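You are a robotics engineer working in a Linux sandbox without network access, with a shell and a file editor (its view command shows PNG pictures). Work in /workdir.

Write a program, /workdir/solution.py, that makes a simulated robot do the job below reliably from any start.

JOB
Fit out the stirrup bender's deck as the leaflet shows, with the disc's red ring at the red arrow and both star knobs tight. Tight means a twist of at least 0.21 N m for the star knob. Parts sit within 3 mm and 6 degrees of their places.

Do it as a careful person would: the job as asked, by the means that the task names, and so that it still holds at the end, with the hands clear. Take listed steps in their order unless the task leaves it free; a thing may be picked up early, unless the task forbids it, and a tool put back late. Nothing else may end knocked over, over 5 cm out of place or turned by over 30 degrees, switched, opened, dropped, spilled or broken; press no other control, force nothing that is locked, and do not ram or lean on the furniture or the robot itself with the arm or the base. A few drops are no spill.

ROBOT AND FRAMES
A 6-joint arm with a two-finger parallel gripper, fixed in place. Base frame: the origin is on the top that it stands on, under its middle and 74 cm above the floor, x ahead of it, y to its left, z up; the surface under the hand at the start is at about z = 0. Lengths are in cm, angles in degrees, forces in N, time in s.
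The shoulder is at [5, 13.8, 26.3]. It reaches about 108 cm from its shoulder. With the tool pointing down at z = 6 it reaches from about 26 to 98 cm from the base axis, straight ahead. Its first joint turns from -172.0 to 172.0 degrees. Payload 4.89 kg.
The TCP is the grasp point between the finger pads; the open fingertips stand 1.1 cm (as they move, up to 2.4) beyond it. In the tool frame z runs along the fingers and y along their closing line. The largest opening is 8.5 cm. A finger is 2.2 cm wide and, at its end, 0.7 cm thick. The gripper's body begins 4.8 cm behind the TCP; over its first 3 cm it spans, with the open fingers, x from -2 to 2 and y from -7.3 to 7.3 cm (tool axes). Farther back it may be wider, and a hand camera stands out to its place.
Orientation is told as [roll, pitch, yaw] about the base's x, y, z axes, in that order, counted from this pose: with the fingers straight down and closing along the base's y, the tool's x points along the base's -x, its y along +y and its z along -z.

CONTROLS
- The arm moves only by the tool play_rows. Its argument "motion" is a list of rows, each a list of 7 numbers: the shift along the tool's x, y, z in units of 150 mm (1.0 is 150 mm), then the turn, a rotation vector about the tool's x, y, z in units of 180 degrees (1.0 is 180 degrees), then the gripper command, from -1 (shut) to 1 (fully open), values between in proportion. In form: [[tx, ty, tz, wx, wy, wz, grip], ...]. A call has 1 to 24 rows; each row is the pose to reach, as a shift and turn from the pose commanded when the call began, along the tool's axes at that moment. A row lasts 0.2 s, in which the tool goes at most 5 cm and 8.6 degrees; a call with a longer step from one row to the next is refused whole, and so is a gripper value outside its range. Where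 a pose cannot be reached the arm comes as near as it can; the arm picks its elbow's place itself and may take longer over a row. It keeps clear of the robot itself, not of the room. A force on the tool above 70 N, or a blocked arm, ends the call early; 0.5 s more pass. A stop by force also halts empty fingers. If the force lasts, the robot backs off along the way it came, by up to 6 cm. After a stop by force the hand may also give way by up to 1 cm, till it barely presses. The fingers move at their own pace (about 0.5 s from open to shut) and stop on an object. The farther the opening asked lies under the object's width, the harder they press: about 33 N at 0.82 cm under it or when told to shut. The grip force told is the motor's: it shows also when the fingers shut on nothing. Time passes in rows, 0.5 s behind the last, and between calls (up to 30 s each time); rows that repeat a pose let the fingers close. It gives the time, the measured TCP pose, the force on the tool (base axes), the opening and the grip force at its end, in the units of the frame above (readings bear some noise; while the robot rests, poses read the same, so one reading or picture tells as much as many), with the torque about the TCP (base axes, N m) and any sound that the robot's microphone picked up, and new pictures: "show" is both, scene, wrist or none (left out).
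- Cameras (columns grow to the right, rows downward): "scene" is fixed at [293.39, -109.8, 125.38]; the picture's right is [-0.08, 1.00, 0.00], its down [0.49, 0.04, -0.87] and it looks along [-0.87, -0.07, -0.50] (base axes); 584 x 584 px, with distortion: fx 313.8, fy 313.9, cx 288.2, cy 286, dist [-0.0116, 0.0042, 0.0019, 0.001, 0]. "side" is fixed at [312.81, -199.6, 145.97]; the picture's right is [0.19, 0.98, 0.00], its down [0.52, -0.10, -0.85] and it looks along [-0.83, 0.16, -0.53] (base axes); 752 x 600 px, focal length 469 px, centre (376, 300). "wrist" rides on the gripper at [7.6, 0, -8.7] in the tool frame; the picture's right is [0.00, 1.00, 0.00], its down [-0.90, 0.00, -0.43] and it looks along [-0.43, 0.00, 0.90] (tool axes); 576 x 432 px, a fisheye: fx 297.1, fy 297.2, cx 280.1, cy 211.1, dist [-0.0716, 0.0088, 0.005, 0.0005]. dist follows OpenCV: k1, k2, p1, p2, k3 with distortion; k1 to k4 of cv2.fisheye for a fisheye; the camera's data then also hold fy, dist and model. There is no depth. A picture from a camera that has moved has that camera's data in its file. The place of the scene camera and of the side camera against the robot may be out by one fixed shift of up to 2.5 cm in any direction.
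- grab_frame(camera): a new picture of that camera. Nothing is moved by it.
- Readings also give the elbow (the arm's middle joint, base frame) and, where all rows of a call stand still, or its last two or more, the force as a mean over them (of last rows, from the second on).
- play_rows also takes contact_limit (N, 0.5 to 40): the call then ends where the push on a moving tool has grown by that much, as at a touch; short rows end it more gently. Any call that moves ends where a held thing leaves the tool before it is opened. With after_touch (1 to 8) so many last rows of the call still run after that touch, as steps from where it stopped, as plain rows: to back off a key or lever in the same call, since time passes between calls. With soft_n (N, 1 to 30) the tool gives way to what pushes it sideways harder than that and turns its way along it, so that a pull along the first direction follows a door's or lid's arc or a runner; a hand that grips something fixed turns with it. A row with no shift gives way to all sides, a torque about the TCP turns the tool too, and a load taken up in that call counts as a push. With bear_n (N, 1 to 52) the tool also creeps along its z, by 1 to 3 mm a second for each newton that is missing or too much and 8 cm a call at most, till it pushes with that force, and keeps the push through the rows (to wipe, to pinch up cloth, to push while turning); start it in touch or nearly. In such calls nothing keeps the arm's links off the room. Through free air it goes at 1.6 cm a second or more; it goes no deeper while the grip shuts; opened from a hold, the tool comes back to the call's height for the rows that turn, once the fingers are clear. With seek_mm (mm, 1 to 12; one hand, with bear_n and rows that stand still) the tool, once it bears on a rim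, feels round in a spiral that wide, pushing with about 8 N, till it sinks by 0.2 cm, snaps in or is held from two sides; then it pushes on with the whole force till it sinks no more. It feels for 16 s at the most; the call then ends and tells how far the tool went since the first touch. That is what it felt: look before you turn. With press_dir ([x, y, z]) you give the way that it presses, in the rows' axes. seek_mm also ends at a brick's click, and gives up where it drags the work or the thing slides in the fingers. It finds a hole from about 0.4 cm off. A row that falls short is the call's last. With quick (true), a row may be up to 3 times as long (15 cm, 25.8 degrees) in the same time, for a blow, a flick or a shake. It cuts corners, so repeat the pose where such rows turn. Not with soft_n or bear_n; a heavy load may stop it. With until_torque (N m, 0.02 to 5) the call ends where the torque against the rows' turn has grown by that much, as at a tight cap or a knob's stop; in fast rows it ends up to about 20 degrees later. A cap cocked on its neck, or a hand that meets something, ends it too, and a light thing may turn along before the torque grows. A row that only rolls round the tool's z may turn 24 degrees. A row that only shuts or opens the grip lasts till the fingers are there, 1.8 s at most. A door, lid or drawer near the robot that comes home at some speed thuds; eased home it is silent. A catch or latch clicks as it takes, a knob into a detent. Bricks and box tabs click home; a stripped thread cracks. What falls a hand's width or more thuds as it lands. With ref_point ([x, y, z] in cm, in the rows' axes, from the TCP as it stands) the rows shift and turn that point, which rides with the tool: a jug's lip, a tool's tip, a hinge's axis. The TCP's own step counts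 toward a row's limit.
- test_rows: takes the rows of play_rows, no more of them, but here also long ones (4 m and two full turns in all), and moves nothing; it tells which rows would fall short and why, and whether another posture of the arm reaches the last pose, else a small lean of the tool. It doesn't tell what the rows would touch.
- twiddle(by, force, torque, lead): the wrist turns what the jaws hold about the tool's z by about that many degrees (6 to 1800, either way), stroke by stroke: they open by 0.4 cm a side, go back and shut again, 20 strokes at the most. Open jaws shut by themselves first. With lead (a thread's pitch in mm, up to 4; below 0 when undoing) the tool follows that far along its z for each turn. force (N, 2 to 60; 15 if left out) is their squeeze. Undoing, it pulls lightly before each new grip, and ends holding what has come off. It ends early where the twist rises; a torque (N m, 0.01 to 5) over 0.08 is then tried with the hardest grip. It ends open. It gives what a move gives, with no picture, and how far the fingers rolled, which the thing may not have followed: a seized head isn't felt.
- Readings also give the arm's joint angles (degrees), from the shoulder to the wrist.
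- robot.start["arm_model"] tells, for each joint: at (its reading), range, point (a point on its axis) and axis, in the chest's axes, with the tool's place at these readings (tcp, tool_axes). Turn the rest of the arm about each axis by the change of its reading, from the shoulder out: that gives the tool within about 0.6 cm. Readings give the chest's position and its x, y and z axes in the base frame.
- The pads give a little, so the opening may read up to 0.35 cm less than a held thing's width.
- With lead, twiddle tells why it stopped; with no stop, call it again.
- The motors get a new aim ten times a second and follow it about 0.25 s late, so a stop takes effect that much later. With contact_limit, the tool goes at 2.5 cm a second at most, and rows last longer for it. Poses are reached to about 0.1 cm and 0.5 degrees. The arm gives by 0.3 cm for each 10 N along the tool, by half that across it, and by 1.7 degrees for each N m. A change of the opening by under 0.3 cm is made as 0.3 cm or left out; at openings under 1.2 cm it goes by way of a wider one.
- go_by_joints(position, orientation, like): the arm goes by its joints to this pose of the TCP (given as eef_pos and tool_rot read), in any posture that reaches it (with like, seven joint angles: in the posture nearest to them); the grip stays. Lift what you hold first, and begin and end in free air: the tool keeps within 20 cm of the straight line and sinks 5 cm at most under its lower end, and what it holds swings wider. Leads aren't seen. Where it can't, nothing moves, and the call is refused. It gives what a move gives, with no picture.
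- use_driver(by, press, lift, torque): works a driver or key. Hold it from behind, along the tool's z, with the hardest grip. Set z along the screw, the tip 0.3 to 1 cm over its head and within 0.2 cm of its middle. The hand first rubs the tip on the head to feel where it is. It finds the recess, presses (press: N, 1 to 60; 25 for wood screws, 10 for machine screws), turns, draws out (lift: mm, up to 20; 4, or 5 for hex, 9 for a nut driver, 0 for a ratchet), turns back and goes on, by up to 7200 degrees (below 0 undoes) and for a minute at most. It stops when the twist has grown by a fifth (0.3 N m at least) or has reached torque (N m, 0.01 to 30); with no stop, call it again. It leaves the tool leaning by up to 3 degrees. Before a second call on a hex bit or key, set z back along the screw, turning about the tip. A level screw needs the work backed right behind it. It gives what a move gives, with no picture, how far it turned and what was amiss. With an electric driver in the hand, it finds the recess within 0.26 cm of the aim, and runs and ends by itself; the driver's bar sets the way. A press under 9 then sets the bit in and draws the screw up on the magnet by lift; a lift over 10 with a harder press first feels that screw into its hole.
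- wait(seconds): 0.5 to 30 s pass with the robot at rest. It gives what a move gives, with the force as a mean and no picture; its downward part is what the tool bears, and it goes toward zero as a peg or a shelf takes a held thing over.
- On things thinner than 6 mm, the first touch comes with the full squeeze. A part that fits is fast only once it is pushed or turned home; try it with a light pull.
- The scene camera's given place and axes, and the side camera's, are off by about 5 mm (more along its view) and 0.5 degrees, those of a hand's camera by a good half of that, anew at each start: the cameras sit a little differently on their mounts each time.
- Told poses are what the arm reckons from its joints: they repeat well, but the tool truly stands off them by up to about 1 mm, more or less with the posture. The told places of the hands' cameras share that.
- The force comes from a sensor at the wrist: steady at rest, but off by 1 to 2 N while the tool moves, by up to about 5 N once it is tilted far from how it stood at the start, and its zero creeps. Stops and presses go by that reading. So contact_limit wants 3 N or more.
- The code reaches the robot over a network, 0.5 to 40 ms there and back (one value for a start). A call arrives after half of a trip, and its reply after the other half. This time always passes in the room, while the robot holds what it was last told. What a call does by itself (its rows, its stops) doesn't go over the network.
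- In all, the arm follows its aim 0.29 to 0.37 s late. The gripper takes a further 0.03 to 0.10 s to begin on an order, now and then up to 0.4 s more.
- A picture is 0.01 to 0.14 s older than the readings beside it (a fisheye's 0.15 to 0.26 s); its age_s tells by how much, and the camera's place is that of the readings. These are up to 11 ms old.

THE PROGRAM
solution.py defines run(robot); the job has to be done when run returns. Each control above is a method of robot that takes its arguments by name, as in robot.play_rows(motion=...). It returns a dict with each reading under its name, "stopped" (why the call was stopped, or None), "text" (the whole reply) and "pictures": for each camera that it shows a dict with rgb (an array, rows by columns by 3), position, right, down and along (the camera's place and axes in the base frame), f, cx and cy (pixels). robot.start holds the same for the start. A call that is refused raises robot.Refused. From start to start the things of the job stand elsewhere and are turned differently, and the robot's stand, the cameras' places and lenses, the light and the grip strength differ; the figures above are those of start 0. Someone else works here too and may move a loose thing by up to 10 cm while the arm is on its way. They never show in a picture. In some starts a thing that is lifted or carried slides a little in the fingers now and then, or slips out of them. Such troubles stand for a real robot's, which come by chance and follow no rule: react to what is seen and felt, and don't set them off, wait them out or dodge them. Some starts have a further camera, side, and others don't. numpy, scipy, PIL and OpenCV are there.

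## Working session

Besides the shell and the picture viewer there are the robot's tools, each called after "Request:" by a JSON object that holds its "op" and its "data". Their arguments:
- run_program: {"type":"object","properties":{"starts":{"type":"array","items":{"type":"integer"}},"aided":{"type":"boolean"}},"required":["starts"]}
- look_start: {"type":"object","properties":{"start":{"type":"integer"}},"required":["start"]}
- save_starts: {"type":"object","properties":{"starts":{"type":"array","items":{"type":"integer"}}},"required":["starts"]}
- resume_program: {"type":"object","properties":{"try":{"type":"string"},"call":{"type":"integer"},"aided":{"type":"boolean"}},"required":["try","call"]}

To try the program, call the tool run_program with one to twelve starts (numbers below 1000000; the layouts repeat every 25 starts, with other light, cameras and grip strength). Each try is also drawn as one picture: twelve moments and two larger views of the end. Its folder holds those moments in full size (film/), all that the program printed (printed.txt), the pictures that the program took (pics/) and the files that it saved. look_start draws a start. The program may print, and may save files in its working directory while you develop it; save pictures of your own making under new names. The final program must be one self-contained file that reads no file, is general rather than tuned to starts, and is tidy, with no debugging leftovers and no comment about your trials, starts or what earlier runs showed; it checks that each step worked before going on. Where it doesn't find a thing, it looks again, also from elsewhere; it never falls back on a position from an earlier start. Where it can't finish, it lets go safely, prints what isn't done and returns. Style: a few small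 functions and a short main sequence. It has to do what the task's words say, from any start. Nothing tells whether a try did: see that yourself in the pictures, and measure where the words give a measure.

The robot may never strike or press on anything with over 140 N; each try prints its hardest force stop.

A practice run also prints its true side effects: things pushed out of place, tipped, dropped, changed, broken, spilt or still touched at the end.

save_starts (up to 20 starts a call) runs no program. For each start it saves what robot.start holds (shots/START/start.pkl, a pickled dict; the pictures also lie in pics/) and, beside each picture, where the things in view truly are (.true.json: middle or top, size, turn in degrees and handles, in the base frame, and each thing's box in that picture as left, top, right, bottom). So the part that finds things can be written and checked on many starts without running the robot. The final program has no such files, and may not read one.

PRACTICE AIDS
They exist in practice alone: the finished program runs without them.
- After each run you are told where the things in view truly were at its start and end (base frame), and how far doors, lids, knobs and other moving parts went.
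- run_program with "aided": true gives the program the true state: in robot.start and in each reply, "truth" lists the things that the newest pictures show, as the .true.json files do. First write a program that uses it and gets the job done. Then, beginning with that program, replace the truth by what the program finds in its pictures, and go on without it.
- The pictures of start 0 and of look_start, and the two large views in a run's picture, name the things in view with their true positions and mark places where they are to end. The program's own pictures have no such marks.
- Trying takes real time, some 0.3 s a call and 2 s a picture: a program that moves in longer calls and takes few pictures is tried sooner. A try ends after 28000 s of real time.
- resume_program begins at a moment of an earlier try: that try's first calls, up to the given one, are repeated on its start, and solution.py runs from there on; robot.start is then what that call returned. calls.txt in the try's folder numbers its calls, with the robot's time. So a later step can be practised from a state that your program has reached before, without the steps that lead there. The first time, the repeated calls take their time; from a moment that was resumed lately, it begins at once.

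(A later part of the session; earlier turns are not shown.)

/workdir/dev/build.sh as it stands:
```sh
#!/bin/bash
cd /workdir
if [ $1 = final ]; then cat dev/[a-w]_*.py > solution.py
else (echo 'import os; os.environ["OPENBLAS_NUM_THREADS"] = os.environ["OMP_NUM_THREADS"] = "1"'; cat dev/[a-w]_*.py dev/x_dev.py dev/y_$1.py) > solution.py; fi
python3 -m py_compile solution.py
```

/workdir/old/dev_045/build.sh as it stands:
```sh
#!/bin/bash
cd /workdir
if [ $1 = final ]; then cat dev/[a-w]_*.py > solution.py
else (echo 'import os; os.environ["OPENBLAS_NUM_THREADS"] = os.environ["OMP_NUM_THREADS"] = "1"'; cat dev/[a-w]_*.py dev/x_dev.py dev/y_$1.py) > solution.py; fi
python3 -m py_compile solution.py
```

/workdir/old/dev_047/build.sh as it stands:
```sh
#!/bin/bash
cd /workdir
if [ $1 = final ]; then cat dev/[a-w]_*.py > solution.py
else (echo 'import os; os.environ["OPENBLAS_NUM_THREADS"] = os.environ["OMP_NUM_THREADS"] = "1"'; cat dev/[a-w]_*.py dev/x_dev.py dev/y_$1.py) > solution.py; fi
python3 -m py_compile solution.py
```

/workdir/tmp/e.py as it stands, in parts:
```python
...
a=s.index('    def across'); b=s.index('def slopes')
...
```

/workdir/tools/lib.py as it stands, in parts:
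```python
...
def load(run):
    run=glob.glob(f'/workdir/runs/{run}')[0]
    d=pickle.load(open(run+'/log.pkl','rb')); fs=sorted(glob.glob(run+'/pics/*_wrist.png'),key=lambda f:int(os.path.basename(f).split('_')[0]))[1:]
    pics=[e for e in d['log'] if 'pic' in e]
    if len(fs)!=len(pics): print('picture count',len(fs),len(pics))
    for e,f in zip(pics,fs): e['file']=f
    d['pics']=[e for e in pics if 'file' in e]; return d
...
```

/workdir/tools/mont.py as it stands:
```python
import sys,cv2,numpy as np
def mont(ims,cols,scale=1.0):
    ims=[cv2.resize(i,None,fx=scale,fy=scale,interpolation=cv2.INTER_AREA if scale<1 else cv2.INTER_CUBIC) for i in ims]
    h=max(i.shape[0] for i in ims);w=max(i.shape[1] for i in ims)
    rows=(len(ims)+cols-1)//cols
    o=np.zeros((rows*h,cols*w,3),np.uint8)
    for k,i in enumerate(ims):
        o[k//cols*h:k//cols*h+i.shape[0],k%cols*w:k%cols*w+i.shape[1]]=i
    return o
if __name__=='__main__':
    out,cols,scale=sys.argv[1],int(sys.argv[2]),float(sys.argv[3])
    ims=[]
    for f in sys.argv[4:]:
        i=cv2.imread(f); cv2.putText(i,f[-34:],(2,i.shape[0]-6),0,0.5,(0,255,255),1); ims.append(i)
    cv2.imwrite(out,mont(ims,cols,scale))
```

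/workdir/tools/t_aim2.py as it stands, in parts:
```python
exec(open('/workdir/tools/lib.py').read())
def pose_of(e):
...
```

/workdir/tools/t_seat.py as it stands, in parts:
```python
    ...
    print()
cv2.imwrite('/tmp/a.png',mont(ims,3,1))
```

Request:
{"op": "run_program", "data": {"starts": [325,326,327,328,329,330,331,332,333,334,335,336]}}

```text
start 325: the program ran to its end; ended at 1012 s after 449 calls; force stops 0; side effects: none; picture: runs/047_start325/film.png
truly, at the start (base frame, cm): thrust washer middle [31.8, 31.3, 1.4], turned -29.0 degrees; bending disc middle [31.4, 8.9, 2.5], turned 99.0 degrees; centre sleeve middle [57.7, 38.4, 1.3], turned 150.0 degrees; angle stop peg middle [64.9, 12.8, 2.2], turned -82.0 degrees; small pin bar middle [18.0, 22.6, 0.8], turned 3.0 degrees; collar pin middle [80.5, 13.6, 2.4], turned -135.0 degrees; feed roller middle [73.1, 33.7, 1.8], turned 67.0 degrees; small pin bar middle [6.4, 46.0, 0.8], turned 4.0 degrees; pin roller middle [78.5, 19.4, 1.3], turned 13.0 degrees; feed roller middle [75.0, 38.3, 1.8], turned 67.0 degrees; star knob middle [86.7, 32.8, 1.1], turned -52.0 degrees; washer rest middle [31.8, 31.3, 0.6], turned -29.0 degrees; bending deck leaflet middle [45.9, 55.0, 13.3], turned -5.0 degrees
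truly, at the end (base frame, cm): bending disc middle [49.0, 22.5, 5.9], turned 0.0 degrees; centre sleeve middle [49.0, 22.5, 6.1], turned 135.0 degrees; angle stop peg middle [49.0, 28.9, 3.7], turned -8.0 degrees; small pin bar middle [56.6, 22.5, 3.8], turned 0.0 degrees; collar pin middle [41.4, 19.2, 5.9], turned -121.0 degrees; pin roller middle [49.0, 19.2, 6.1], turned -68.0 degrees; feed roller middle [62.7, 22.6, 3.6], turned -180.0 degrees; small pin bar middle [41.4, 22.5, 3.8], turned 0.0 degrees; collar pin middle [49.0, 19.2, 5.9], turned 152.0 degrees; pin roller middle [41.4, 19.2, 6.1], turned 14.0 degrees; feed roller middle [35.3, 22.5, 3.6], turned -180.0 degrees; star knob middle [41.4, 28.7, 5.7], turned -58.0 degrees; star knob middle [56.6, 28.7, 5.7], turned -14.0 degrees; pin holder middle [76.0, 25.5, 0.8], turned 0.0 degrees; roller rest middle [74.0, 36.0, 1.0], turned -23.0 degrees; washer rest middle [31.8, 31.3, 0.6], turned -29.0 degrees
The deck is fitted out and both knobs are tight.

start 326: the program ran to its end; ended at 1052 s after 481 calls; force stops 0; side effects: none; picture: runs/047_start326/film.png
truly, at the start (base frame, cm): thrust washer middle [21.6, 31.4, 1.4], turned 20.0 degrees; bending disc middle [32.1, 43.7, 2.5], turned 168.0 degrees; centre sleeve middle [50.4, 41.6, 1.3], turned -45.0 degrees; angle stop peg middle [87.0, 38.5, 2.2], turned -61.0 degrees; small pin bar middle [14.0, 26.1, 0.8], turned 5.0 degrees; collar pin middle [45.7, 37.4, 2.4], turned -61.0 degrees; pin roller middle [51.6, 47.6, 1.3], turned 137.0 degrees; feed roller middle [73.9, 39.5, 1.8], turned 122.0 degrees; small pin bar middle [3.1, 36.9, 0.8], turned -17.0 degrees; collar pin middle [49.0, 11.9, 2.4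], turned -105.0 degrees; pin roller middle [86.1, 18.6, 1.3], turned -145.0 degrees; feed roller middle [71.2, 43.8, 1.8], turned 122.0 degrees; star knob middle [63.1, 13.4, 1.1], turned -33.0 degrees; star knob middle [83.8, 29.3, 1.1], turned -9.0 degrees; pin holder middle [71.0, 30.5, 0.8], turned 0.0 degrees; roller rest middle [72.6, 41.6, 1.0], turned 32.0 degrees
truly, at the end (base frame, cm): bending disc middle [44.0, 27.5, 5.9], turned 0.0 degrees; centre sleeve middle [44.0, 27.5, 6.1], turned -61.0 degrees; angle stop peg middle [44.0, 33.9, 3.7], turned 0.0 degrees; small pin bar middle [51.6, 27.5, 3.8], turned 0.0 degrees; collar pin middle [44.0, 24.2, 5.9], turned -60.0 degrees; pin roller middle [36.4, 24.2, 6.1], turned 152.0 degrees; feed roller middle [30.3, 27.5, 3.6], turned -180.0 degrees; small pin bar middle [36.4, 27.5, 3.8], turned 0.0 degrees; collar pin middle [36.4, 24.2, 5.9], turned -91.0 degrees; pin roller middle [44.0, 24.2, 6.1], turned -69.0 degrees; feed roller middle [57.7, 27.6, 3.6], turned 180.0 degrees; star knob middle [51.6, 33.7, 5.7], turned -6.0 degrees; star knob middle [36.4, 33.7, 5.7], turned -3.0 degrees; pin holder middle [71.0, 30.5, 0.8], turned 0.0 degrees; roller rest middle [72.6, 41.6, 1.0], turned 32.0 degrees; washer rest middle [21.5, 31.4, 0.6], turned 20.0 degrees
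bending disc: the bending disc is no longer where it was; looking again
The deck is fitted out and both knobs are tight.

start 327: the program ran to its end; ended at 1375 s after 653 calls; force stops 0; side effects: none; picture: runs/047_start327/film.png
truly, at the start (base frame, cm): thrust washer middle [28.2, 35.3, 1.4], turned -17.0 degrees; bending disc middle [35.3, 16.2, 2.5], turned 135.0 degrees; centre sleeve middle [46.6, 45.3, 1.3], turned 153.0 degrees; angle stop peg middle [70.2, 48.4, 2.2], turned -73.0 degrees; small pin bar middle [14.2, 28.4, 0.8], turned -33.0 degrees; collar pin middle [65.4, 44.4, 2.4], turned -54.0 degrees; pin roller middle [53.2, 42.6, 1.3], turned -106.0 degrees; feed roller middle [79.5, 37.4, 1.8], turned 73.0 degrees; small pin bar middle [21.0, 46.7, 0.8], turned 120.0 degrees; collar pin middle [93.7, 20.4, 2.4], turned 39.0 degrees; pin roller middle [69.8, 28.2, 1.3], turned 25.0 degrees; feed roller middle [81.0, 42.1, 1.8], turned 73.0 degrees; star knob middle [94.2, 41.5, 1.1], turned -11.0 degrees; star knob middle [98.5, 27.3, 1.1], turned 129.0 degrees; washer rest middle [28.2, 35.3, 0.6], turned -17.0 degrees
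truly, at the end (base frame, cm): bending disc middle [54.0, 27.5, 5.9], turned 0.0 degrees; centre sleeve middle [54.0, 27.5, 6.1], turned 137.0 degrees; angle stop peg middle [54.0, 33.9, 3.7], turned -28.0 degrees; small pin bar middle [46.4, 27.5, 3.8], turned 0.0 degrees; collar pin middle [46.4, 24.2, 5.9], turned -69.0 degrees; pin roller middle [46.4, 24.2, 6.1], turned -93.0 degrees; feed roller middle [67.7, 27.5, 3.6], turned 180.0 degrees; small pin bar middle [61.6, 27.5, 3.8], turned -180.0 degrees; collar pin middle [54.0, 24.2, 5.9], turned 126.0 degrees; pin roller middle [54.0, 24.2, 6.1], turned 34.0 degrees; feed roller middle [40.3, 27.5, 3.6], turned -180.0 degrees; star knob middle [61.6, 33.7, 5.7], turned -24.0 degrees; star knob middle [46.4, 33.7, 5.7], turned 142.0 degrees; pin holder middle [81.0, 30.5, 0.8], turned 0.0 degrees; roller rest middle [80.2, 39.6, 1.0], turned -16.0 degrees; washer rest middle [28.2, 35.3, 0.6], turned -17.0 degrees
star knob: the star knob is no longer where it was; looking again
feed roller: stopped in row 9: the held thing left the tool; the commanded pose is now the measured one; looking again
feed roller: stopped in row 6: the held thing left the tool; the commanded pose is now the measured one; looking again
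The deck is fitted out and both knobs are tight.

start 328: the program ran to its end; ended at 1174 s after 528 calls; force stops 0; side effects: none; picture: runs/047_start328/film.png
truly, at the start (base frame, cm): thrust washer middle [41.3, -3.7, 1.4], turned -75.0 degrees; bending disc middle [38.6, -18.9, 2.5], turned -110.0 degrees; centre sleeve middle [38.1, 22.1, 1.3], turned -167.0 degrees; angle stop peg middle [64.3, -41.4, 2.2], turned -83.0 degrees; small pin bar middle [56.3, 9.0, 0.8], turned -140.0 degrees; collar pin middle [94.3, -19.6, 2.4], turned -45.0 degrees; pin roller middle [98.7, -30.3, 1.3], turned -81.0 degrees; feed roller middle [82.3, -30.1, 1.8], turned 43.0 degrees; small pin bar middle [31.0, 4.4, 0.8], turned -45.0 degrees; collar pin middle [74.6, -10.6, 2.4], turned 70.0 degrees; pin roller middle [69.5, -33.1, 1.3], turned -157.0 degrees; feed roller middle [85.9, -26.7, 1.8], turned 43.0 degrees; star knob middle [71.0, -39.0, 1.1], turned -42.0 degrees; star knob middle [77.5, -50.4, 1.1], turned 62.0 degrees
truly, at the end (base frame, cm): bending disc middle [57.7, -18.7, 5.9], turned -44.0 degrees; centre sleeve middle [57.7, -18.7, 6.1], turned 148.0 degrees; angle stop peg middle [62.2, -14.2, 3.7], turned -10.0 degrees; small pin bar middle [63.0, -24.1, 3.8], turned -45.0 degrees; collar pin middle [49.9, -15.7, 5.9], turned -60.0 degrees; pin roller middle [55.3, -21.2, 6.1], turned -6.0 degrees; feed roller middle [67.4, -28.4, 3.6], turned 135.0 degrees; small pin bar middle [52.3, -13.3, 3.8], turned -45.0 degrees; collar pin middle [55.3, -21.1, 5.9], turned 127.0 degrees; pin roller middle [50.0, -15.7, 6.1], turned -171.0 degrees; feed roller middle [48.0, -9.0, 3.6], turned 135.0 degrees; star knob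 middle [67.4, -19.7, 5.7], turned -46.0 degrees; star knob middle [56.6, -9.0, 5.7], turned 60.0 degrees; pin holder middle [78.8, -35.7, 0.8], turned -45.0 degrees; roller rest middle [84.1, -28.4, 1.0], turned -47.0 degrees; washer rest middle [41.3, -3.7, 0.6], turned -75.0 degrees
The deck is fitted out and both knobs are tight.

start 329: the program ran to its end; ended at 1163 s after 529 calls; force stops 0; side effects: none; picture: runs/047_start329/film.png
truly, at the start (base frame, cm): thrust washer middle [19.4, 36.1, 1.4], turned 39.0 degrees; bending disc middle [20.0, 13.6, 2.5], turned -48.0 degrees; centre sleeve middle [33.0, 38.4, 1.3], turned -136.0 degrees; angle stop peg middle [55.0, 40.0, 2.2], turned 32.0 degrees; small pin bar middle [9.0, 31.4, 0.8], turned -7.0 degrees; collar pin middle [49.4, 10.0, 2.4], turned 19.0 degrees; pin roller middle [52.4, 22.2, 1.3], turned 124.0 degrees; feed roller middle [67.9, 36.0, 1.8], turned 89.0 degrees; small pin bar middle [-4.4, 39.4, 0.8], turned 18.0 degrees; collar pin middle [76.0, 28.9, 2.4], turned -2.0 degrees; pin roller middle [53.8, -0.1, 1.3], turned -175.0 degrees; feed roller middle [68.0, 41.0, 1.8], turned 89.0 degrees; star knob middle [69.6, 9.0, 1.1], turned 174.0 degrees; star knob middle [78.9, 40.0, 1.1], turned -117.0 degrees; pin holder middle [66.0, 25.5, 0.8], turned 0.0 degrees
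truly, at the end (base frame, cm): bending disc middle [39.0, 22.5, 5.9], turned 0.0 degrees; centre sleeve middle [39.0, 22.5, 6.1], turned -162.0 degrees; angle stop peg middle [39.0, 28.9, 3.7], turned 80.0 degrees; small pin bar middle [46.6, 22.5, 3.8], turned 0.0 degrees; collar pin middle [39.0, 19.2, 5.9], turned 108.0 degrees; pin roller middle [39.0, 19.2, 6.1], turned 102.0 degrees; feed roller middle [25.3, 22.5, 3.6], turned 180.0 degrees; small pin bar middle [31.4, 22.5, 3.8], turned 0.0 degrees; collar pin middle [31.4, 19.3, 5.9], turned -3.0 degrees; pin roller middle [31.4, 19.2, 6.1], turned -115.0 degrees; feed roller middle [52.7, 22.6, 3.6], turned -180.0 degrees; star knob middle [31.4, 28.7, 5.7], turned -161.0 degrees; star knob middle [46.6, 28.7, 5.7], turned -133.0 degrees; pin holder middle [66.0, 25.5, 0.8], turned 0.0 degrees; roller rest middle [67.9, 38.4, 1.0], turned -1.0 degrees; washer rest middle [19.4, 36.1, 0.6], turned 39.0 degrees
The deck is fitted out and both knobs are tight.

start 330: the program ran to its end; ended at 1330 s after 639 calls; force stops 0; side effects: none; picture: runs/047_start330/film.png
truly, at the start (base frame, cm): thrust washer middle [25.8, 22.5, 1.4], turned -29.0 degrees; bending disc middle [23.5, 9.0, 2.5], turned 46.0 degrees; centre sleeve middle [19.3, 24.6, 1.3], turned 4.0 degrees; angle stop peg middle [36.8, 6.4, 2.2], turned 34.0 degrees; small pin bar middle [10.1, 35.5, 0.8], turned -99.0 degrees; feed roller middle [76.5, 29.5, 1.8], turned 81.0 degrees; small pin bar middle [5.9, 15.4, 0.8], turned -73.0 degrees; collar pin middle [89.1, 33.7, 2.4], turned -121.0 degrees; feed roller middle [77.2, 34.5, 1.8], turned 81.0 degrees; star knob middle [81.1, 13.2, 1.1], turned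 101.0 degrees; bending deck leaflet middle [44.6, 48.9, 13.3], turned -4.0 degrees; washer rest middle [25.8, 22.5, 0.6], turned -29.0 degrees
truly, at the end (base frame, cm): bending disc middle [49.0, 17.5, 5.9], turned 0.0 degrees; centre sleeve middle [49.0, 17.5, 6.1], turned -27.0 degrees; angle stop peg middle [49.0, 23.9, 3.7], turned 124.0 degrees; small pin bar middle [56.6, 17.4, 3.8], turned 0.0 degrees; collar pin middle [41.5, 14.2, 5.9], turned -28.0 degrees; pin roller middle [41.5, 14.1, 6.1], turned 46.0 degrees; feed roller middle [62.7, 17.6, 3.6], turned -180.0 degrees; small pin bar middle [41.4, 17.5, 3.8], turned 0.0 degrees; collar pin middle [49.0, 14.2, 5.9], turned -46.0 degrees; pin roller middle [49.0, 14.3, 6.1], turned 112.0 degrees; feed roller middle [35.3, 17.5, 3.6], turned -180.0 degrees; star knob middle [41.4, 23.7, 5.7], turned -15.0 degrees; star knob middle [56.6, 23.7, 5.7], turned 106.0 degrees; pin holder middle [76.0, 20.5, 0.8], turned 0.0 degrees; roller rest middle [76.8, 31.9, 1.0], turned -9.0 degrees; bending deck leaflet middle [44.6, 48.9, 13.3], turned -4.0 degrees
pin bar: stopped in row 6: the force on the tool changed by as much as was asked; the commanded pose now lies on the row's line, as far along as the tool got; looking again
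pin bar: stopped in row 18: the force on the tool changed by as much as was asked; the commanded pose now lies on the row's line, as far along as the tool got; looking again
The deck is fitted out and both knobs are tight.

start 331: the program ran to its end; ended at 1093 s after 483 calls; force stops 0; side effects: none; picture: runs/047_start331/film.png
truly, at the start (base frame, cm): thrust washer middle [21.6, 28.3, 1.4], turned -29.0 degrees; bending disc middle [22.7, 17.4, 2.5], turned 166.0 degrees; centre sleeve middle [27.6, 38.8, 1.3], turned -58.0 degrees; angle stop peg middle [53.2, 11.3, 2.2], turned -83.0 degrees; small pin bar middle [-4.4, 44.1, 0.8], turned -106.0 degrees; collar pin middle [33.8, 15.6, 2.4], turned -142.0 degrees; pin roller middle [51.8, 47.4, 1.3], turned 27.0 degrees; feed roller middle [69.2, 41.7, 1.8], turned 82.0 degrees; small pin bar middle [14.2, 50.7, 0.8], turned 72.0 degrees; collar pin middle [88.2, 36.2, 2.4], turned -132.0 degrees; pin roller middle [66.6, 21.4, 1.3], turned 117.0 degrees; feed roller middle [69.9, 46.7, 1.8], turned 82.0 degrees; star knob middle [87.0, 27.2, 1.1], turned -59.0 degrees; star knob middle [71.5, 12.5, 1.1], turned 21.0 degrees; washer rest middle [21.6, 28.3, 0.6], turned -29.0 degrees; bending deck leaflet middle [44.2, 62.3, 13.3], turned 0.0 degrees
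truly, at the end (base frame, cm): thrust washer middle [44.1, 27.5, 3.2], turned -59.0 degrees; bending disc middle [44.0, 27.5, 5.9], turned 0.0 degrees; centre sleeve middle [44.1, 27.4, 6.1], turned -89.0 degrees; angle stop peg middle [44.0, 33.9, 3.7], turned -9.0 degrees; small pin bar middle [36.4, 27.4, 3.8], turned 180.0 degrees; collar pin middle [36.4, 24.2, 5.9], turned -128.0 degrees; pin roller middle [36.5, 24.2, 6.1], turned 43.0 degrees; feed roller middle [57.7, 27.4, 3.6], turned -180.0 degrees; small pin bar middle [51.6, 27.5, 3.8], turned 180.0 degrees; collar pin middle [44.1, 24.2, 5.9], turned -56.0 degrees; pin roller middle [44.1, 24.2, 6.1], turned 178.0 degrees; feed roller middle [30.3, 27.5, 3.6], turned 180.0 degrees; star knob middle [51.6, 33.7, 5.7], turned -62.0 degrees; star knob middle [36.4, 33.7, 5.7], turned 27.0 degrees; pin holder middle [71.0, 30.5, 0.8], turned 0.0 degrees; roller rest middle [69.5, 44.1, 1.0], turned -8.0 degrees
pin bar: the pin bar is no longer where it was; looking again
The deck is fitted out and both knobs are tight.

start 332: the program ran to its end; ended at 996 s after 447 calls; force stops 0; side effects: none; picture: runs/047_start332/film.png
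truly, at the start (base frame, cm): thrust washer middle [29.7, 20.9, 1.4], turned 12.0 degrees; bending disc middle [27.4, 10.0, 2.5], turned 83.0 degrees; centre sleeve middle [49.4, 34.0, 1.3], turned 115.0 degrees; angle stop peg middle [60.9, -6.5, 2.2], turned -62.0 degrees; small pin bar middle [17.8, 38.0, 0.8], turned -124.0 degrees; collar pin middle [39.2, 33.4, 2.4], turned 167.0 degrees; pin roller middle [70.1, 11.6, 1.3], turned -107.0 degrees; feed roller middle [76.3, 28.4, 1.8], turned 95.0 degrees; small pin bar middle [3.2, 37.5, 0.8], turned 153.0 degrees; collar pin middle [90.5, 32.6, 2.4], turned 9.0 degrees; pin roller middle [81.0, 11.4, 1.3], turned -31.0 degrees; feed roller middle [75.8, 33.3, 1.8], turned 95.0 degrees; star knob middle [69.0, 3.4, 1.1], turned -24.0 degrees
truly, at the end (base frame, cm): bending disc middle [49.0, 17.5, 5.9], turned 0.0 degrees; centre sleeve middle [49.0, 17.5, 6.1], turned 85.0 degrees; angle stop peg middle [49.0, 23.9, 3.7], turned 29.0 degrees; small pin bar middle [56.6, 17.5, 3.8], turned 0.0 degrees; collar pin middle [49.0, 14.2, 5.9], turned -133.0 degrees; pin roller middle [49.0, 14.3, 6.1], turned -29.0 degrees; feed roller middle [62.7, 17.6, 3.6], turned -180.0 degrees; small pin bar middle [41.3, 17.5, 3.8], turned -180.0 degrees; collar pin middle [41.4, 14.3, 5.9], turned -7.0 degrees; pin roller middle [41.4, 14.2, 6.1], turned -30.0 degrees; feed roller middle [35.3, 17.6, 3.6], turned -180.0 degrees; star knob middle [56.6, 23.7, 5.7], turned -14.0 degrees; star knob middle [41.4, 23.7, 5.7], turned 92.0 degrees; pin holder middle [76.0, 20.5, 0.8], turned 0.0 degrees; washer rest middle [29.7, 20.9, 0.6], turned 12.0 degrees; roller rest middle [76.0, 30.8, 1.0], turned 5.0 degrees
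The deck is fitted out and both knobs are tight.

start 333: the program ran to its end; ended at 1792 s after 1008 calls; force stops 0; side effects: dk roll1 on the floor; picture: runs/047_start333/film.png
truly, at the start (base frame, cm): thrust washer middle [8.9, 35.9, 1.4], turned -4.0 degrees; bending disc middle [11.4, 20.4, 2.5], turned -57.0 degrees; centre sleeve middle [18.7, 39.7, 1.3], turned 65.0 degrees; angle stop peg middle [30.8, 41.9, 2.2], turned 77.0 degrees; small pin bar middle [-1.0, 23.6, 0.8], turned -5.0 degrees; collar pin middle [49.5, 33.4, 2.4], turned -157.0 degrees; pin roller middle [47.4, 14.8, 1.3], turned 90.0 degrees; feed roller middle [50.7, 41.1, 1.8], turned 78.0 degrees; small pin bar middle [-11.9, 28.1, 0.8], turned -2.0 degrees; collar pin middle [36.1, 14.1, 2.4], turned 144.0 degrees; pin roller middle [47.8, 8.6, 1.3], turned 94.0 degrees; feed roller middle [51.8, 46.0, 1.8], turned 78.0 degrees; star knob middle [71.6, 48.7, 1.1], turned 75.0 degrees; star knob middle [76.0, 8.1, 1.1], turned -79.0 degrees; pin holder middle [61.0, 30.5, 0.8], turned 0.0 degrees; roller rest middle [51.2, 43.5, 1.0], turned -12.0 degrees
truly, at the end (base frame, cm): bending disc middle [34.0, 27.5, 5.9], turned 0.0 degrees; centre sleeve middle [34.0, 27.5, 6.1], turned 36.0 degrees; angle stop peg middle [34.0, 33.9, 3.7], turned 109.0 degrees; small pin bar middle [41.6, 27.5, 3.8], turned 0.0 degrees; collar pin middle [34.0, 24.3, 5.9], turned -143.0 degrees; feed roller middle [47.7, 27.6, 3.6], turned -180.0 degrees; small pin bar middle [26.4, 27.5, 3.8], turned 0.0 degrees; collar pin middle [26.3, 24.3, 5.9], turned 172.0 degrees; pin roller middle [34.0, 24.3, 6.1], turned 171.0 degrees; feed roller middle [20.3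, 27.6, 3.6], turned 180.0 degrees; star knob middle [41.6, 33.7, 5.7], turned 61.0 degrees; star knob middle [26.4, 33.7, 5.7], turned -44.0 degrees
star knob: the fingers missed the star knob; looking again
pin roller: stopped in row 6: the held thing left the tool; the commanded pose is now the measured one; looking again
pin roller: stopped in row 5: the held thing left the tool; the commanded pose is now the measured one; looking again
pin roller: stopped in row 4: the force on the tool changed by as much as was asked; the commanded pose now lies on the row's line, as far along as the tool got; looking again
pin roller: stopped in row 11: the held thing left the tool; the commanded pose is now the measured one; looking again
Stopped: the pin roller could not be found. Not fitted: pin roller

start 334: the program ran to its end; ended at 1332 s after 643 calls; force stops 0; side effects: none; picture: runs/047_start334/film.png
truly, at the start (base frame, cm): thrust washer middle [26.4, 25.9, 1.4], turned 30.0 degrees; bending disc middle [30.4, -1.4, 2.5], turned 19.0 degrees; centre sleeve middle [14.2, 30.7, 1.3], turned -9.0 degrees; angle stop peg middle [60.0, 9.3, 2.2], turned 32.0 degrees; small pin bar middle [18.5, 47.1, 0.8], turned -163.0 degrees; collar pin middle [64.8, 24.2, 2.4], turned -149.0 degrees; pin roller middle [63.2, 37.0, 1.3], turned 147.0 degrees; feed roller middle [74.9, 29.1, 1.8], turned 94.0 degrees; small pin bar middle [8.3, 19.3, 0.8], turned -17.0 degrees; collar pin middle [73.2, 7.1, 2.4], turned -65.0 degrees; pin roller middle [47.8, 0.5, 1.3], turned 99.0 degrees; feed roller middle [74.5, 34.1, 1.8], turned 94.0 degrees; star knob middle [91.8, 17.3, 1.1], turned 163.0 degrees; star knob middle [89.9, 9.2, 1.1],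 turned -14.0 degrees; washer rest middle [26.4, 25.9, 0.6], turned 30.0 degrees; bending deck leaflet middle [49.3, 51.6, 13.3], turned 3.0 degrees
truly, at the end (base frame, cm): bending disc middle [49.0, 17.5, 5.9], turned -1.0 degrees; centre sleeve middle [49.0, 17.5, 6.1], turned -48.0 degrees; angle stop peg middle [49.0, 23.9, 3.7], turned 130.0 degrees; small pin bar middle [56.6, 17.5, 3.8], turned 0.0 degrees; collar pin middle [49.0, 14.3, 5.9], turned -136.0 degrees; pin roller middle [41.4, 14.3, 6.1], turned 133.0 degrees; feed roller middle [62.7, 17.5, 3.6], turned 180.0 degrees; small pin bar middle [41.4, 17.5, 3.8], turned 0.0 degrees; collar pin middle [41.4, 14.3, 5.9], turned -57.0 degrees; pin roller middle [49.0, 14.2, 6.1], turned -171.0 degrees; feed roller middle [35.3, 17.6, 3.6], turned -180.0 degrees; star knob middle [41.4, 23.7, 5.7], turned 165.0 degrees; star knob middle [56.6, 23.7, 5.7], turned -15.0 degrees; pin holder middle [76.0, 20.5, 0.8], turned 0.0 degrees; roller rest middle [74.7, 31.6, 1.0], turned 4.0 degrees; washer rest middle [26.4, 25.9, 0.6], turned 30.0 degrees
pin bar: the pin bar lies otherwise than it seemed; looking again
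pin bar: the pin bar is no longer where it was; looking again
pin bar: stopped in row 14: the held thing left the tool; the commanded pose is now the measured one; looking again
The deck is fitted out and both knobs are tight.

start 335: the program ran to its end; ended at 1150 s after 533 calls; force stops 0; side effects: none; picture: runs/047_start335/film.png
truly, at the start (base frame, cm): thrust washer middle [28.6, 34.3, 1.4], turned 17.0 degrees; bending disc middle [47.9, 9.2, 2.5], turned -7.0 degrees; centre sleeve middle [26.4, 27.1, 1.3], turned -179.0 degrees; small pin bar middle [14.8, 40.0, 0.8], turned 79.0 degrees; pin roller middle [37.5, 28.5, 1.3], turned -104.0 degrees; feed roller middle [78.9, 39.8, 1.8], turned 65.0 degrees; small pin bar middle [39.1, 40.0, 0.8], turned 178.0 degrees; pin roller middle [66.6, 43.4, 1.3], turned 90.0 degrees; feed roller middle [81.0, 44.3, 1.8], turned 65.0 degrees; washer rest middle [28.6, 34.3, 0.6], turned 17.0 degrees; bending deck leaflet middle [53.1, 61.0, 13.3], turned 3.0 degrees
truly, at the end (base frame, cm): bending disc middle [54.0, 27.5, 5.9], turned 0.0 degrees; centre sleeve middle [54.0, 27.5, 6.1], turned 163.0 degrees; angle stop peg middle [54.0, 33.9, 3.7], turned -136.0 degrees; small pin bar middle [46.5, 27.5, 3.8], turned 180.0 degrees; collar pin middle [54.0, 24.2, 5.9], turned 178.0 degrees; pin roller middle [54.0, 24.2, 6.1], turned -59.0 degrees; feed roller middle [67.7, 27.6, 3.6], turned -180.0 degrees; small pin bar middle [61.6, 27.5, 3.8], turned 180.0 degrees; collar pin middle [46.5, 24.2, 5.9], turned 20.0 degrees; pin roller middle [46.5, 24.2, 6.1], turned 106.0 degrees; feed roller middle [40.3, 27.5, 3.6], turned -180.0 degrees; star knob middle [61.6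, 33.7, 5.7], turned 75.0 degrees; star knob middle [46.4, 33.7, 5.7], turned 16.0 degrees; pin holder middle [81.0, 30.5, 0.8], turned 0.0 degrees; roller rest middle [80.0, 42.0, 1.0], turned -25.0 degrees; washer rest middle [28.6, 34.3, 0.6], turned 17.0 degrees
The deck is fitted out and both knobs are tight.

start 336: the program ran to its end; ended at 1093 s after 493 calls; force stops 0; side effects: none; picture: runs/047_start336/film.png
truly, at the start (base frame, cm): thrust washer middle [24.1, 30.0, 1.4], turned -20.0 degrees; bending disc middle [27.4, -2.7, 2.5], turned 104.0 degrees; centre sleeve middle [13.7, 15.6, 1.3], turned 122.0 degrees; angle stop peg middle [66.6, 3.5, 2.2], turned -138.0 degrees; small pin bar middle [10.7, 40.8, 0.8], turned 149.0 degrees; collar pin middle [25.0, 9.8, 2.4], turned 14.0 degrees; pin roller middle [78.1, -6.9, 1.3], turned 107.0 degrees; feed roller middle [68.9, 23.7, 1.8], turned 107.0 degrees; small pin bar middle [3.1, 26.0, 0.8], turned 69.0 degrees; collar pin middle [78.8, -1.7, 2.4], turned 47.0 degrees; pin roller middle [82.9, 2.6, 1.3], turned -156.0 degrees; feed roller middle [67.4, 28.5, 1.8], turned 107.0 degrees; star knob middle [83.9, -3.4, 1.1], turned 164.0 degrees
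truly, at the end (base frame, cm): bending disc middle [44.0, 12.5, 5.9], turned 1.0 degrees; centre sleeve middle [44.0, 12.5, 6.1], turned 65.0 degrees; angle stop peg middle [44.0, 18.9, 3.7], turned -46.0 degrees; small pin bar middle [36.4, 12.5, 3.8], turned 0.0 degrees; collar pin middle [36.4, 9.2, 5.9], turned -31.0 degrees; pin roller middle [44.0, 9.2, 6.1], turned 48.0 degrees; feed roller middle [30.3, 12.6, 3.6], turned 0.0 degrees; small pin bar middle [51.6, 12.5, 3.8], turned 180.0 degrees; collar pin middle [44.0, 9.2, 5.9], turned -28.0 degrees; pin roller middle [36.4, 9.1, 6.1], turned -141.0 degrees; feed roller middle [57.7, 12.5, 3.6], turned 0.0 degrees; star knob middle [36.4, 18.7, 5.7], turned 155.0 degrees; star knob middle [51.6, 18.7, 5.7], turned 170.0 degrees; pin holder middle [71.0, 15.5, 0.8], turned 0.0 degrees; roller rest middle [68.2, 26.0, 1.0], turned 17.0 degrees; washer rest middle [24.1, 30.0, 0.6], turned -20.0 degrees
The deck is fitted out and both knobs are tight.
```

```bash
cd /workdir; ls runs/047_start333/pics/*.png | wc -l; ls runs/047_start333/pics/*_wrist.png | xargs -n1 basename | cut -d_ -f1 | sort -n | tr '\n' ' ' | cut -c1-1500 | tail -c 750; ls runs/047_start333/film
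```

```text
254
51 354 365 368 371 374 377 380 385 393 396 403 407 412 419 423 430 434 439 446 449 458 462 467 474 477 484 488 494 501 504 512 516 521 529 532 540 544 549 563 566 569 572 575 578 581 584 587 592 599 603 613 616 619 622 625 628 633 646 650 653 656 659 662 665 668 671 676 688 691 694 698 701 704 707 710 713 718 725 728 738 741 745 748 751 754 759 766 773 776 779 782 785 788 791 794 797 800 803 807 810 813 817 820 823 826 829 832 835 838 841 844 848 851 854 857 860 864 867 870 873 876 879 884 887 890 893 896 899 903 906 909 912 915 918 921 925 928 931 935 938 941 944 947 950 953 956 959 962 965 969 972 975 978 981 985 988 991 994 997 1000 1004 1007 1010 1013 1016 1019 1022 1025 1028 1031 1035 1038 1041 1044 1047 1050 1054 1057 1060 1063 1066 
00_0s.png
01_41s.png
02_74s.png
03_154s.png
04_217s.png
05_306s.png
06_552s.png
07_859s.png
08_1116s.png
09_1372s.png
10_1602s.png
11_1792s.png
```

View /workdir/runs/047_start336/film.png

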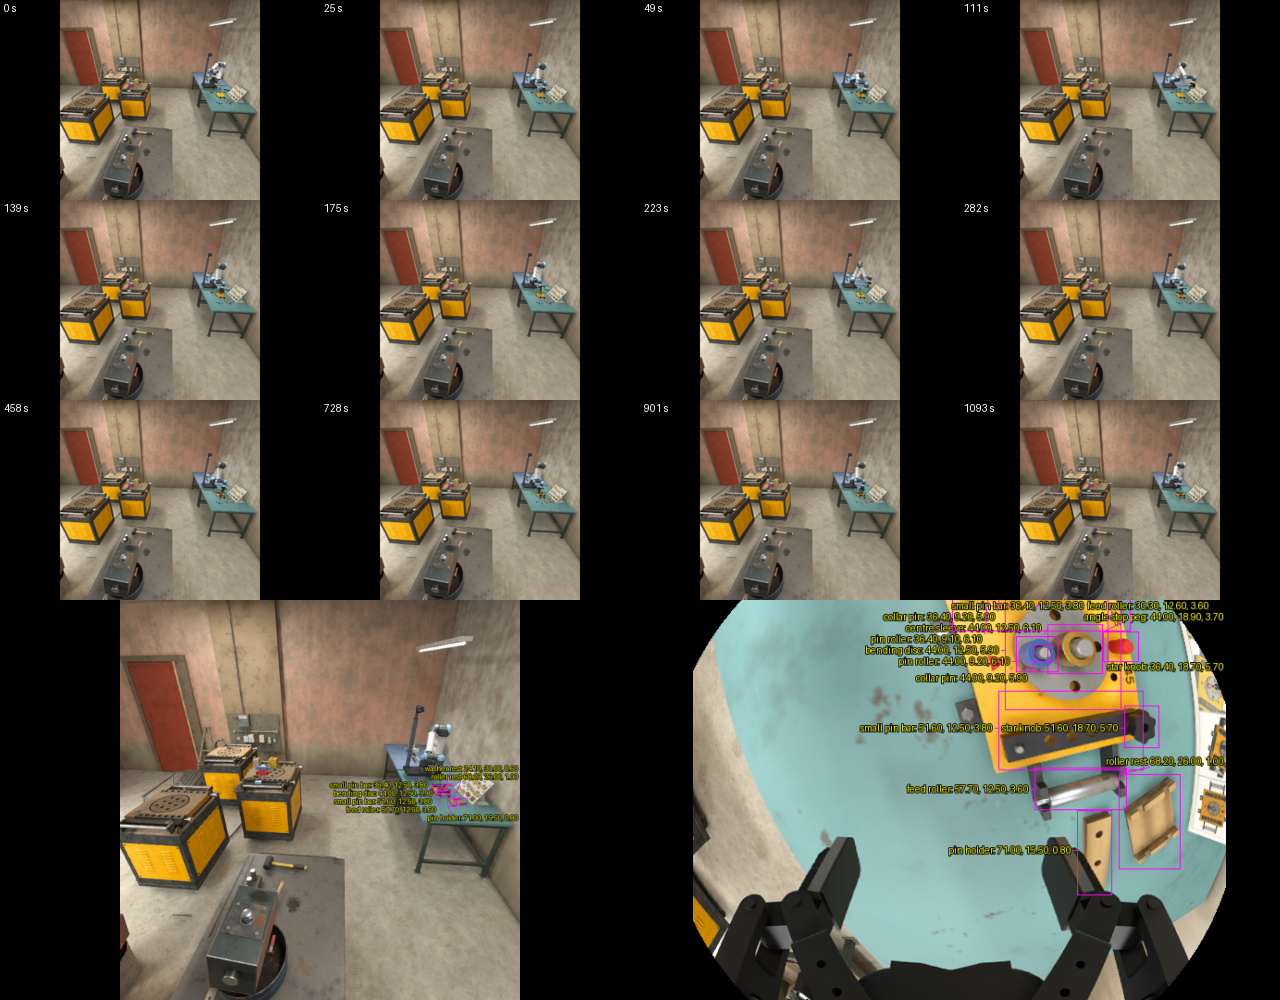

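```bash
cd /workdir && python3 - <<'E'
exec(open('/workdir/tools/lib.py').read())
ims=[]
for n in (549,566,587,592,599,603,616,628,633,646,671,676,688,713,718,725,728,759,766,773):
    i=cv2.imread(f'runs/047_start333/pics/{n}_wrist.png'); j=json.load(open(f'runs/047_start333/pics/{n}_wrist.json'))
    cv2.putText(i,f"{n} {np.round(j.get('position',j.get('position_cm',[0]))).astype(int)}",(4,420),0,1,(0,255,255),2); ims.append(i)
cv2.imwrite('/tmp/a.png',mont(ims,5,0.55))
E
```

```text
(no output)
```

View /tmp/a.png

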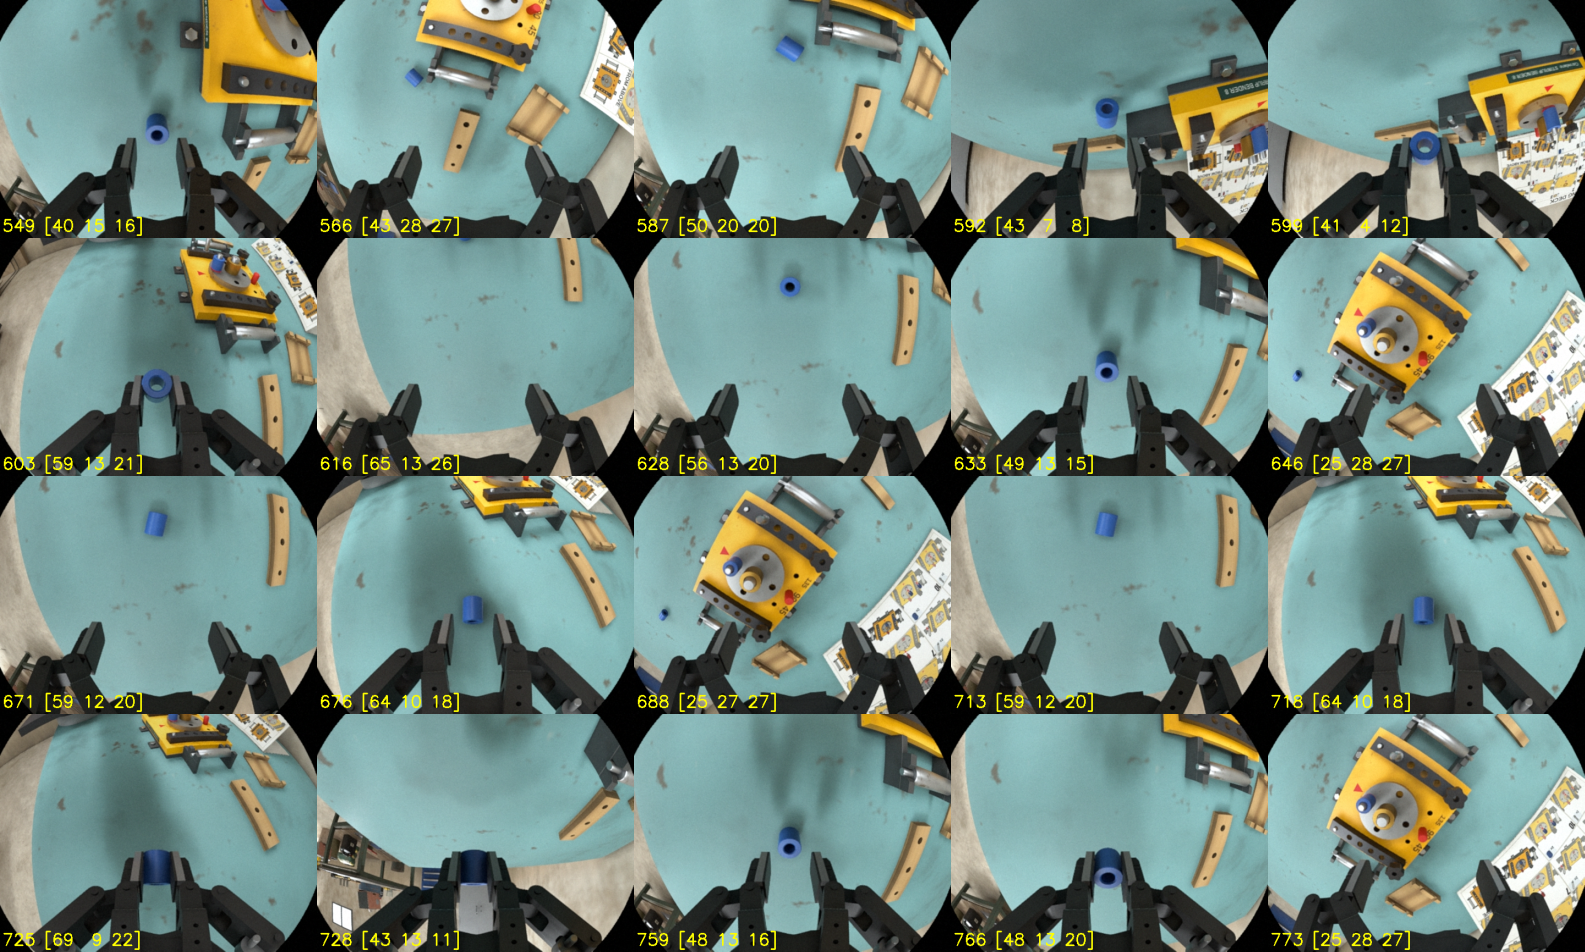

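```bash
cd /workdir && dev/build.sh main && echo "del SEATS[4:]" >> solution.py; sed -n '/^def rake_frames/,$p' dev/k_grasp.py
```

```text
def rake_frames(thing, square):
    """Frames under a thing with x along the ways to draw it: broadside for a bar, else by a given heading."""
    ways = heading(thing.pose @ turn(z=90)) + np.array([-90, 90]) if thing.kind is BAR else square + 45 * np.arange(8)
    outward_first = sorted(ways, key=lambda way: -np.cos(np.radians(way - bearing(thing.middle))))
    return [shift(*thing.middle[:2]) @ turn(z=way) for way in outward_first]


def plan_rake(thing, gap, solids, frames):
    """The frame, the tool's pose and the shift with which the fingertips draw a thing into the open; or None."""
    body = thing.points + (0, 0, 0.3)
    least = min(0.2, clearance(body, solids).min() - 0.15)
    for length, on_top, frame in product((12, 8, 4, 2), (False, True), frames):
        pull = shift(*(length * frame[:3, 0]))
        if clearance(np.vstack([apply(step, body) for step in line(np.eye(4), pull, 1)]), solids).min() <= least:
            continue
        for aside, tips, flip in product((0, -0.25, 0.25, -0.5, 0.5), rake_tips(thing, frame, on_top), (0, 180)):
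            start = tips @ shift(y=aside) @ turn(z=flip) @ DOWN @ shift(z=-tip_reach(gap))
            lifted, out = way_out(start)
            path = [start, lifted, *line(lifted, out, 1), *line(start, pull @ start, 1), *way_out(pull @ start)]
            if np.isfinite(strain(path, gap - SLACK, solids)):
                return frame, start, pull
    return None
```

Request:
{"op": "run_program", "data": {"starts": [330,355,367], "aided": true}}

```text
start 330: the program ran to its end; ended at 469 s after 294 calls; force stops 0; side effects: none; picture: runs/048_start330/film.png
truly, at the start (base frame, cm): thrust washer middle [25.8, 22.5, 1.4], turned -29.0 degrees; bending disc middle [23.5, 9.0, 2.5], turned 46.0 degrees; centre sleeve middle [19.3, 24.6, 1.3], turned 4.0 degrees; angle stop peg middle [36.8, 6.4, 2.2], turned 34.0 degrees; small pin bar middle [10.1, 35.5, 0.8], turned -99.0 degrees; feed roller middle [76.5, 29.5, 1.8], turned 81.0 degrees; small pin bar middle [5.9, 15.4, 0.8], turned -73.0 degrees; collar pin middle [89.1, 33.7, 2.4], turned -121.0 degrees; feed roller middle [77.2, 34.5, 1.8], turned 81.0 degrees; star knob middle [81.1, 13.2, 1.1], turned 101.0 degrees; bending deck leaflet middle [44.6, 48.9, 13.3], turned -4.0 degrees; washer rest middle [25.8, 22.5, 0.6], turned -29.0 degrees
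truly, at the end (base frame, cm): bending disc middle [49.0, 17.5, 5.9], turned 0.0 degrees; angle stop peg middle [36.8, 6.4, 2.2], turned 34.0 degrees; small pin bar middle [56.6, 17.5, 3.8], turned 0.0 degrees; collar pin middle [62.4, 7.9, 2.4], turned -29.0 degrees; feed roller middle [76.5, 29.5, 1.8], turned 81.0 degrees; small pin bar middle [41.4, 17.5, 3.8], turned 0.0 degrees; collar pin middle [89.1, 33.7, 2.4], turned -121.0 degrees; pin roller middle [65.6, 13.0, 1.3], turned 41.0 degrees; feed roller middle [77.2, 34.5, 1.8], turned 81.0 degrees; star knob middle [71.8, -1.0, 1.1], turned -23.0 degrees; star knob middle [81.1, 13.2, 1.1], turned 101.0 degrees; pin holder middle [76.0, 20.5, 0.8], turned 0.0 degrees; roller rest middle [76.8, 31.9, 1.0], turned -9.0 degrees; washer rest middle [25.8, 22.5, 0.6], turned -29.0 degrees; bending deck leaflet middle [44.6, 48.9, 13.3], turned -4.0 degrees
pin bar: stopped in row 13: the force on the tool changed by as much as was asked; the commanded pose now lies on the row's line, as far along as the tool got; looking again
The deck is fitted out and both knobs are tight.
384s 294 calls
VERDICT ok 0.08

start 355: the program ran to its end; ended at 403 s after 246 calls; force stops 0; side effects: none; picture: runs/048_start355/film.png
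truly, at the start (base frame, cm): thrust washer middle [25.8, 22.5, 1.4], turned -29.0 degrees; bending disc middle [23.5, 9.0, 2.5], turned 46.0 degrees; angle stop peg middle [36.8, 6.4, 2.2], turned 34.0 degrees; small pin bar middle [10.1, 35.5, 0.8], turned -99.0 degrees; collar pin middle [62.4, 7.9, 2.4], turned -29.0 degrees; pin roller middle [81.6, -3.4, 1.3], turned 29.0 degrees; feed roller middle [76.4, 29.5, 1.8], turned 81.0 degrees; small pin bar middle [5.9, 15.4, 0.8], turned -73.0 degrees; collar pin middle [89.1, 33.7, 2.4], turned -121.0 degrees; pin roller middle [65.6, 13.0, 1.3], turned 41.0 degrees; feed roller middle [77.2, 34.5, 1.8], turned 81.0 degrees; star knob middle [71.8, -1.0, 1.1], turned -23.0 degrees; star knob middle [81.1, 13.2, 1.1], turned 101.0 degrees; pin holder middle [76.0, 20.5, 0.8], turned 0.0 degrees
truly, at the end (base frame, cm): bending disc middle [49.0, 17.5, 5.9], turned 0.0 degrees; angle stop peg middle [36.8, 6.4, 2.2], turned 34.0 degrees; small pin bar middle [56.6, 17.5, 3.8], turned 0.0 degrees; collar pin middle [62.4, 7.9, 2.4], turned -29.0 degrees; feed roller middle [76.4, 29.5, 1.8], turned 81.0 degrees; small pin bar middle [41.4, 17.5, 3.8], turned 0.0 degrees; collar pin middle [89.1, 33.7, 2.4], turned -121.0 degrees; pin roller middle [65.6, 13.0, 1.3], turned 41.0 degrees; feed roller middle [77.2, 34.5, 1.8], turned 81.0 degrees; star knob middle [71.8, -1.0, 1.1], turned -23.0 degrees; star knob middle [81.1, 13.2, 1.1], turned 101.0 degrees; pin holder middle [76.0, 20.5, 0.8], turned 0.0 degrees; roller rest middle [76.8, 31.9, 1.0], turned -9.0 degrees; washer rest middle [25.8, 22.5, 0.6], turned -29.0 degrees; bending deck leaflet middle [44.6, 48.9, 13.3], turned -3.0 degrees
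The deck is fitted out and both knobs are tight.
327s 246 calls
VERDICT ok 0.08

start 367: the program ran to its end; ended at 470 s after 297 calls; force stops 0; side effects: none; picture: runs/048_start367/film.png
truly, at the start (base frame, cm): thrust washer middle [17.6, 38.1, 1.4], turned 2.0 degrees; bending disc middle [34.1, 1.2, 2.5], turned -158.0 degrees; centre sleeve middle [26.1, 39.6, 1.3], turned -99.0 degrees; angle stop peg middle [72.4, 10.9, 2.2], turned 151.0 degrees; collar pin middle [74.1, 34.4, 2.4], turned -48.0 degrees; pin roller middle [66.8, 5.2, 1.3], turned 110.0 degrees; feed roller middle [60.7, 34.2, 1.8], turned 74.0 degrees; small pin bar middle [2.9, 41.9, 0.8], turned 102.0 degrees; collar pin middle [40.9, 12.5, 2.4], turned 80.0 degrees; pin roller middle [61.3, 17.6, 1.3], turned -14.0 degrees; feed roller middle [62.1, 39.0, 1.8], turned 74.0 degrees; star knob middle [82.2, 10.9, 1.1], turned 137.0 degrees; star knob middle [86.8, 23.5, 1.1], turned 137.0 degrees; pin holder middle [66.0, 25.5, 0.8], turned 0.0 degrees; roller rest middle [61.4, 36.6, 1.0], turned -16.0 degrees; bending deck leaflet middle [39.3, 54.0, 13.3], turned 1.0 degrees
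truly, at the end (base frame, cm): 
thrust washer: stopped in row 5: the held thing left the tool; the commanded pose is now the measured one; looking again
pin bar: stopped in row 4: the held thing left the tool; the commanded pose is now the measured one; looking again
The deck is fitted out and both knobs are tight.
375s 297 calls
```

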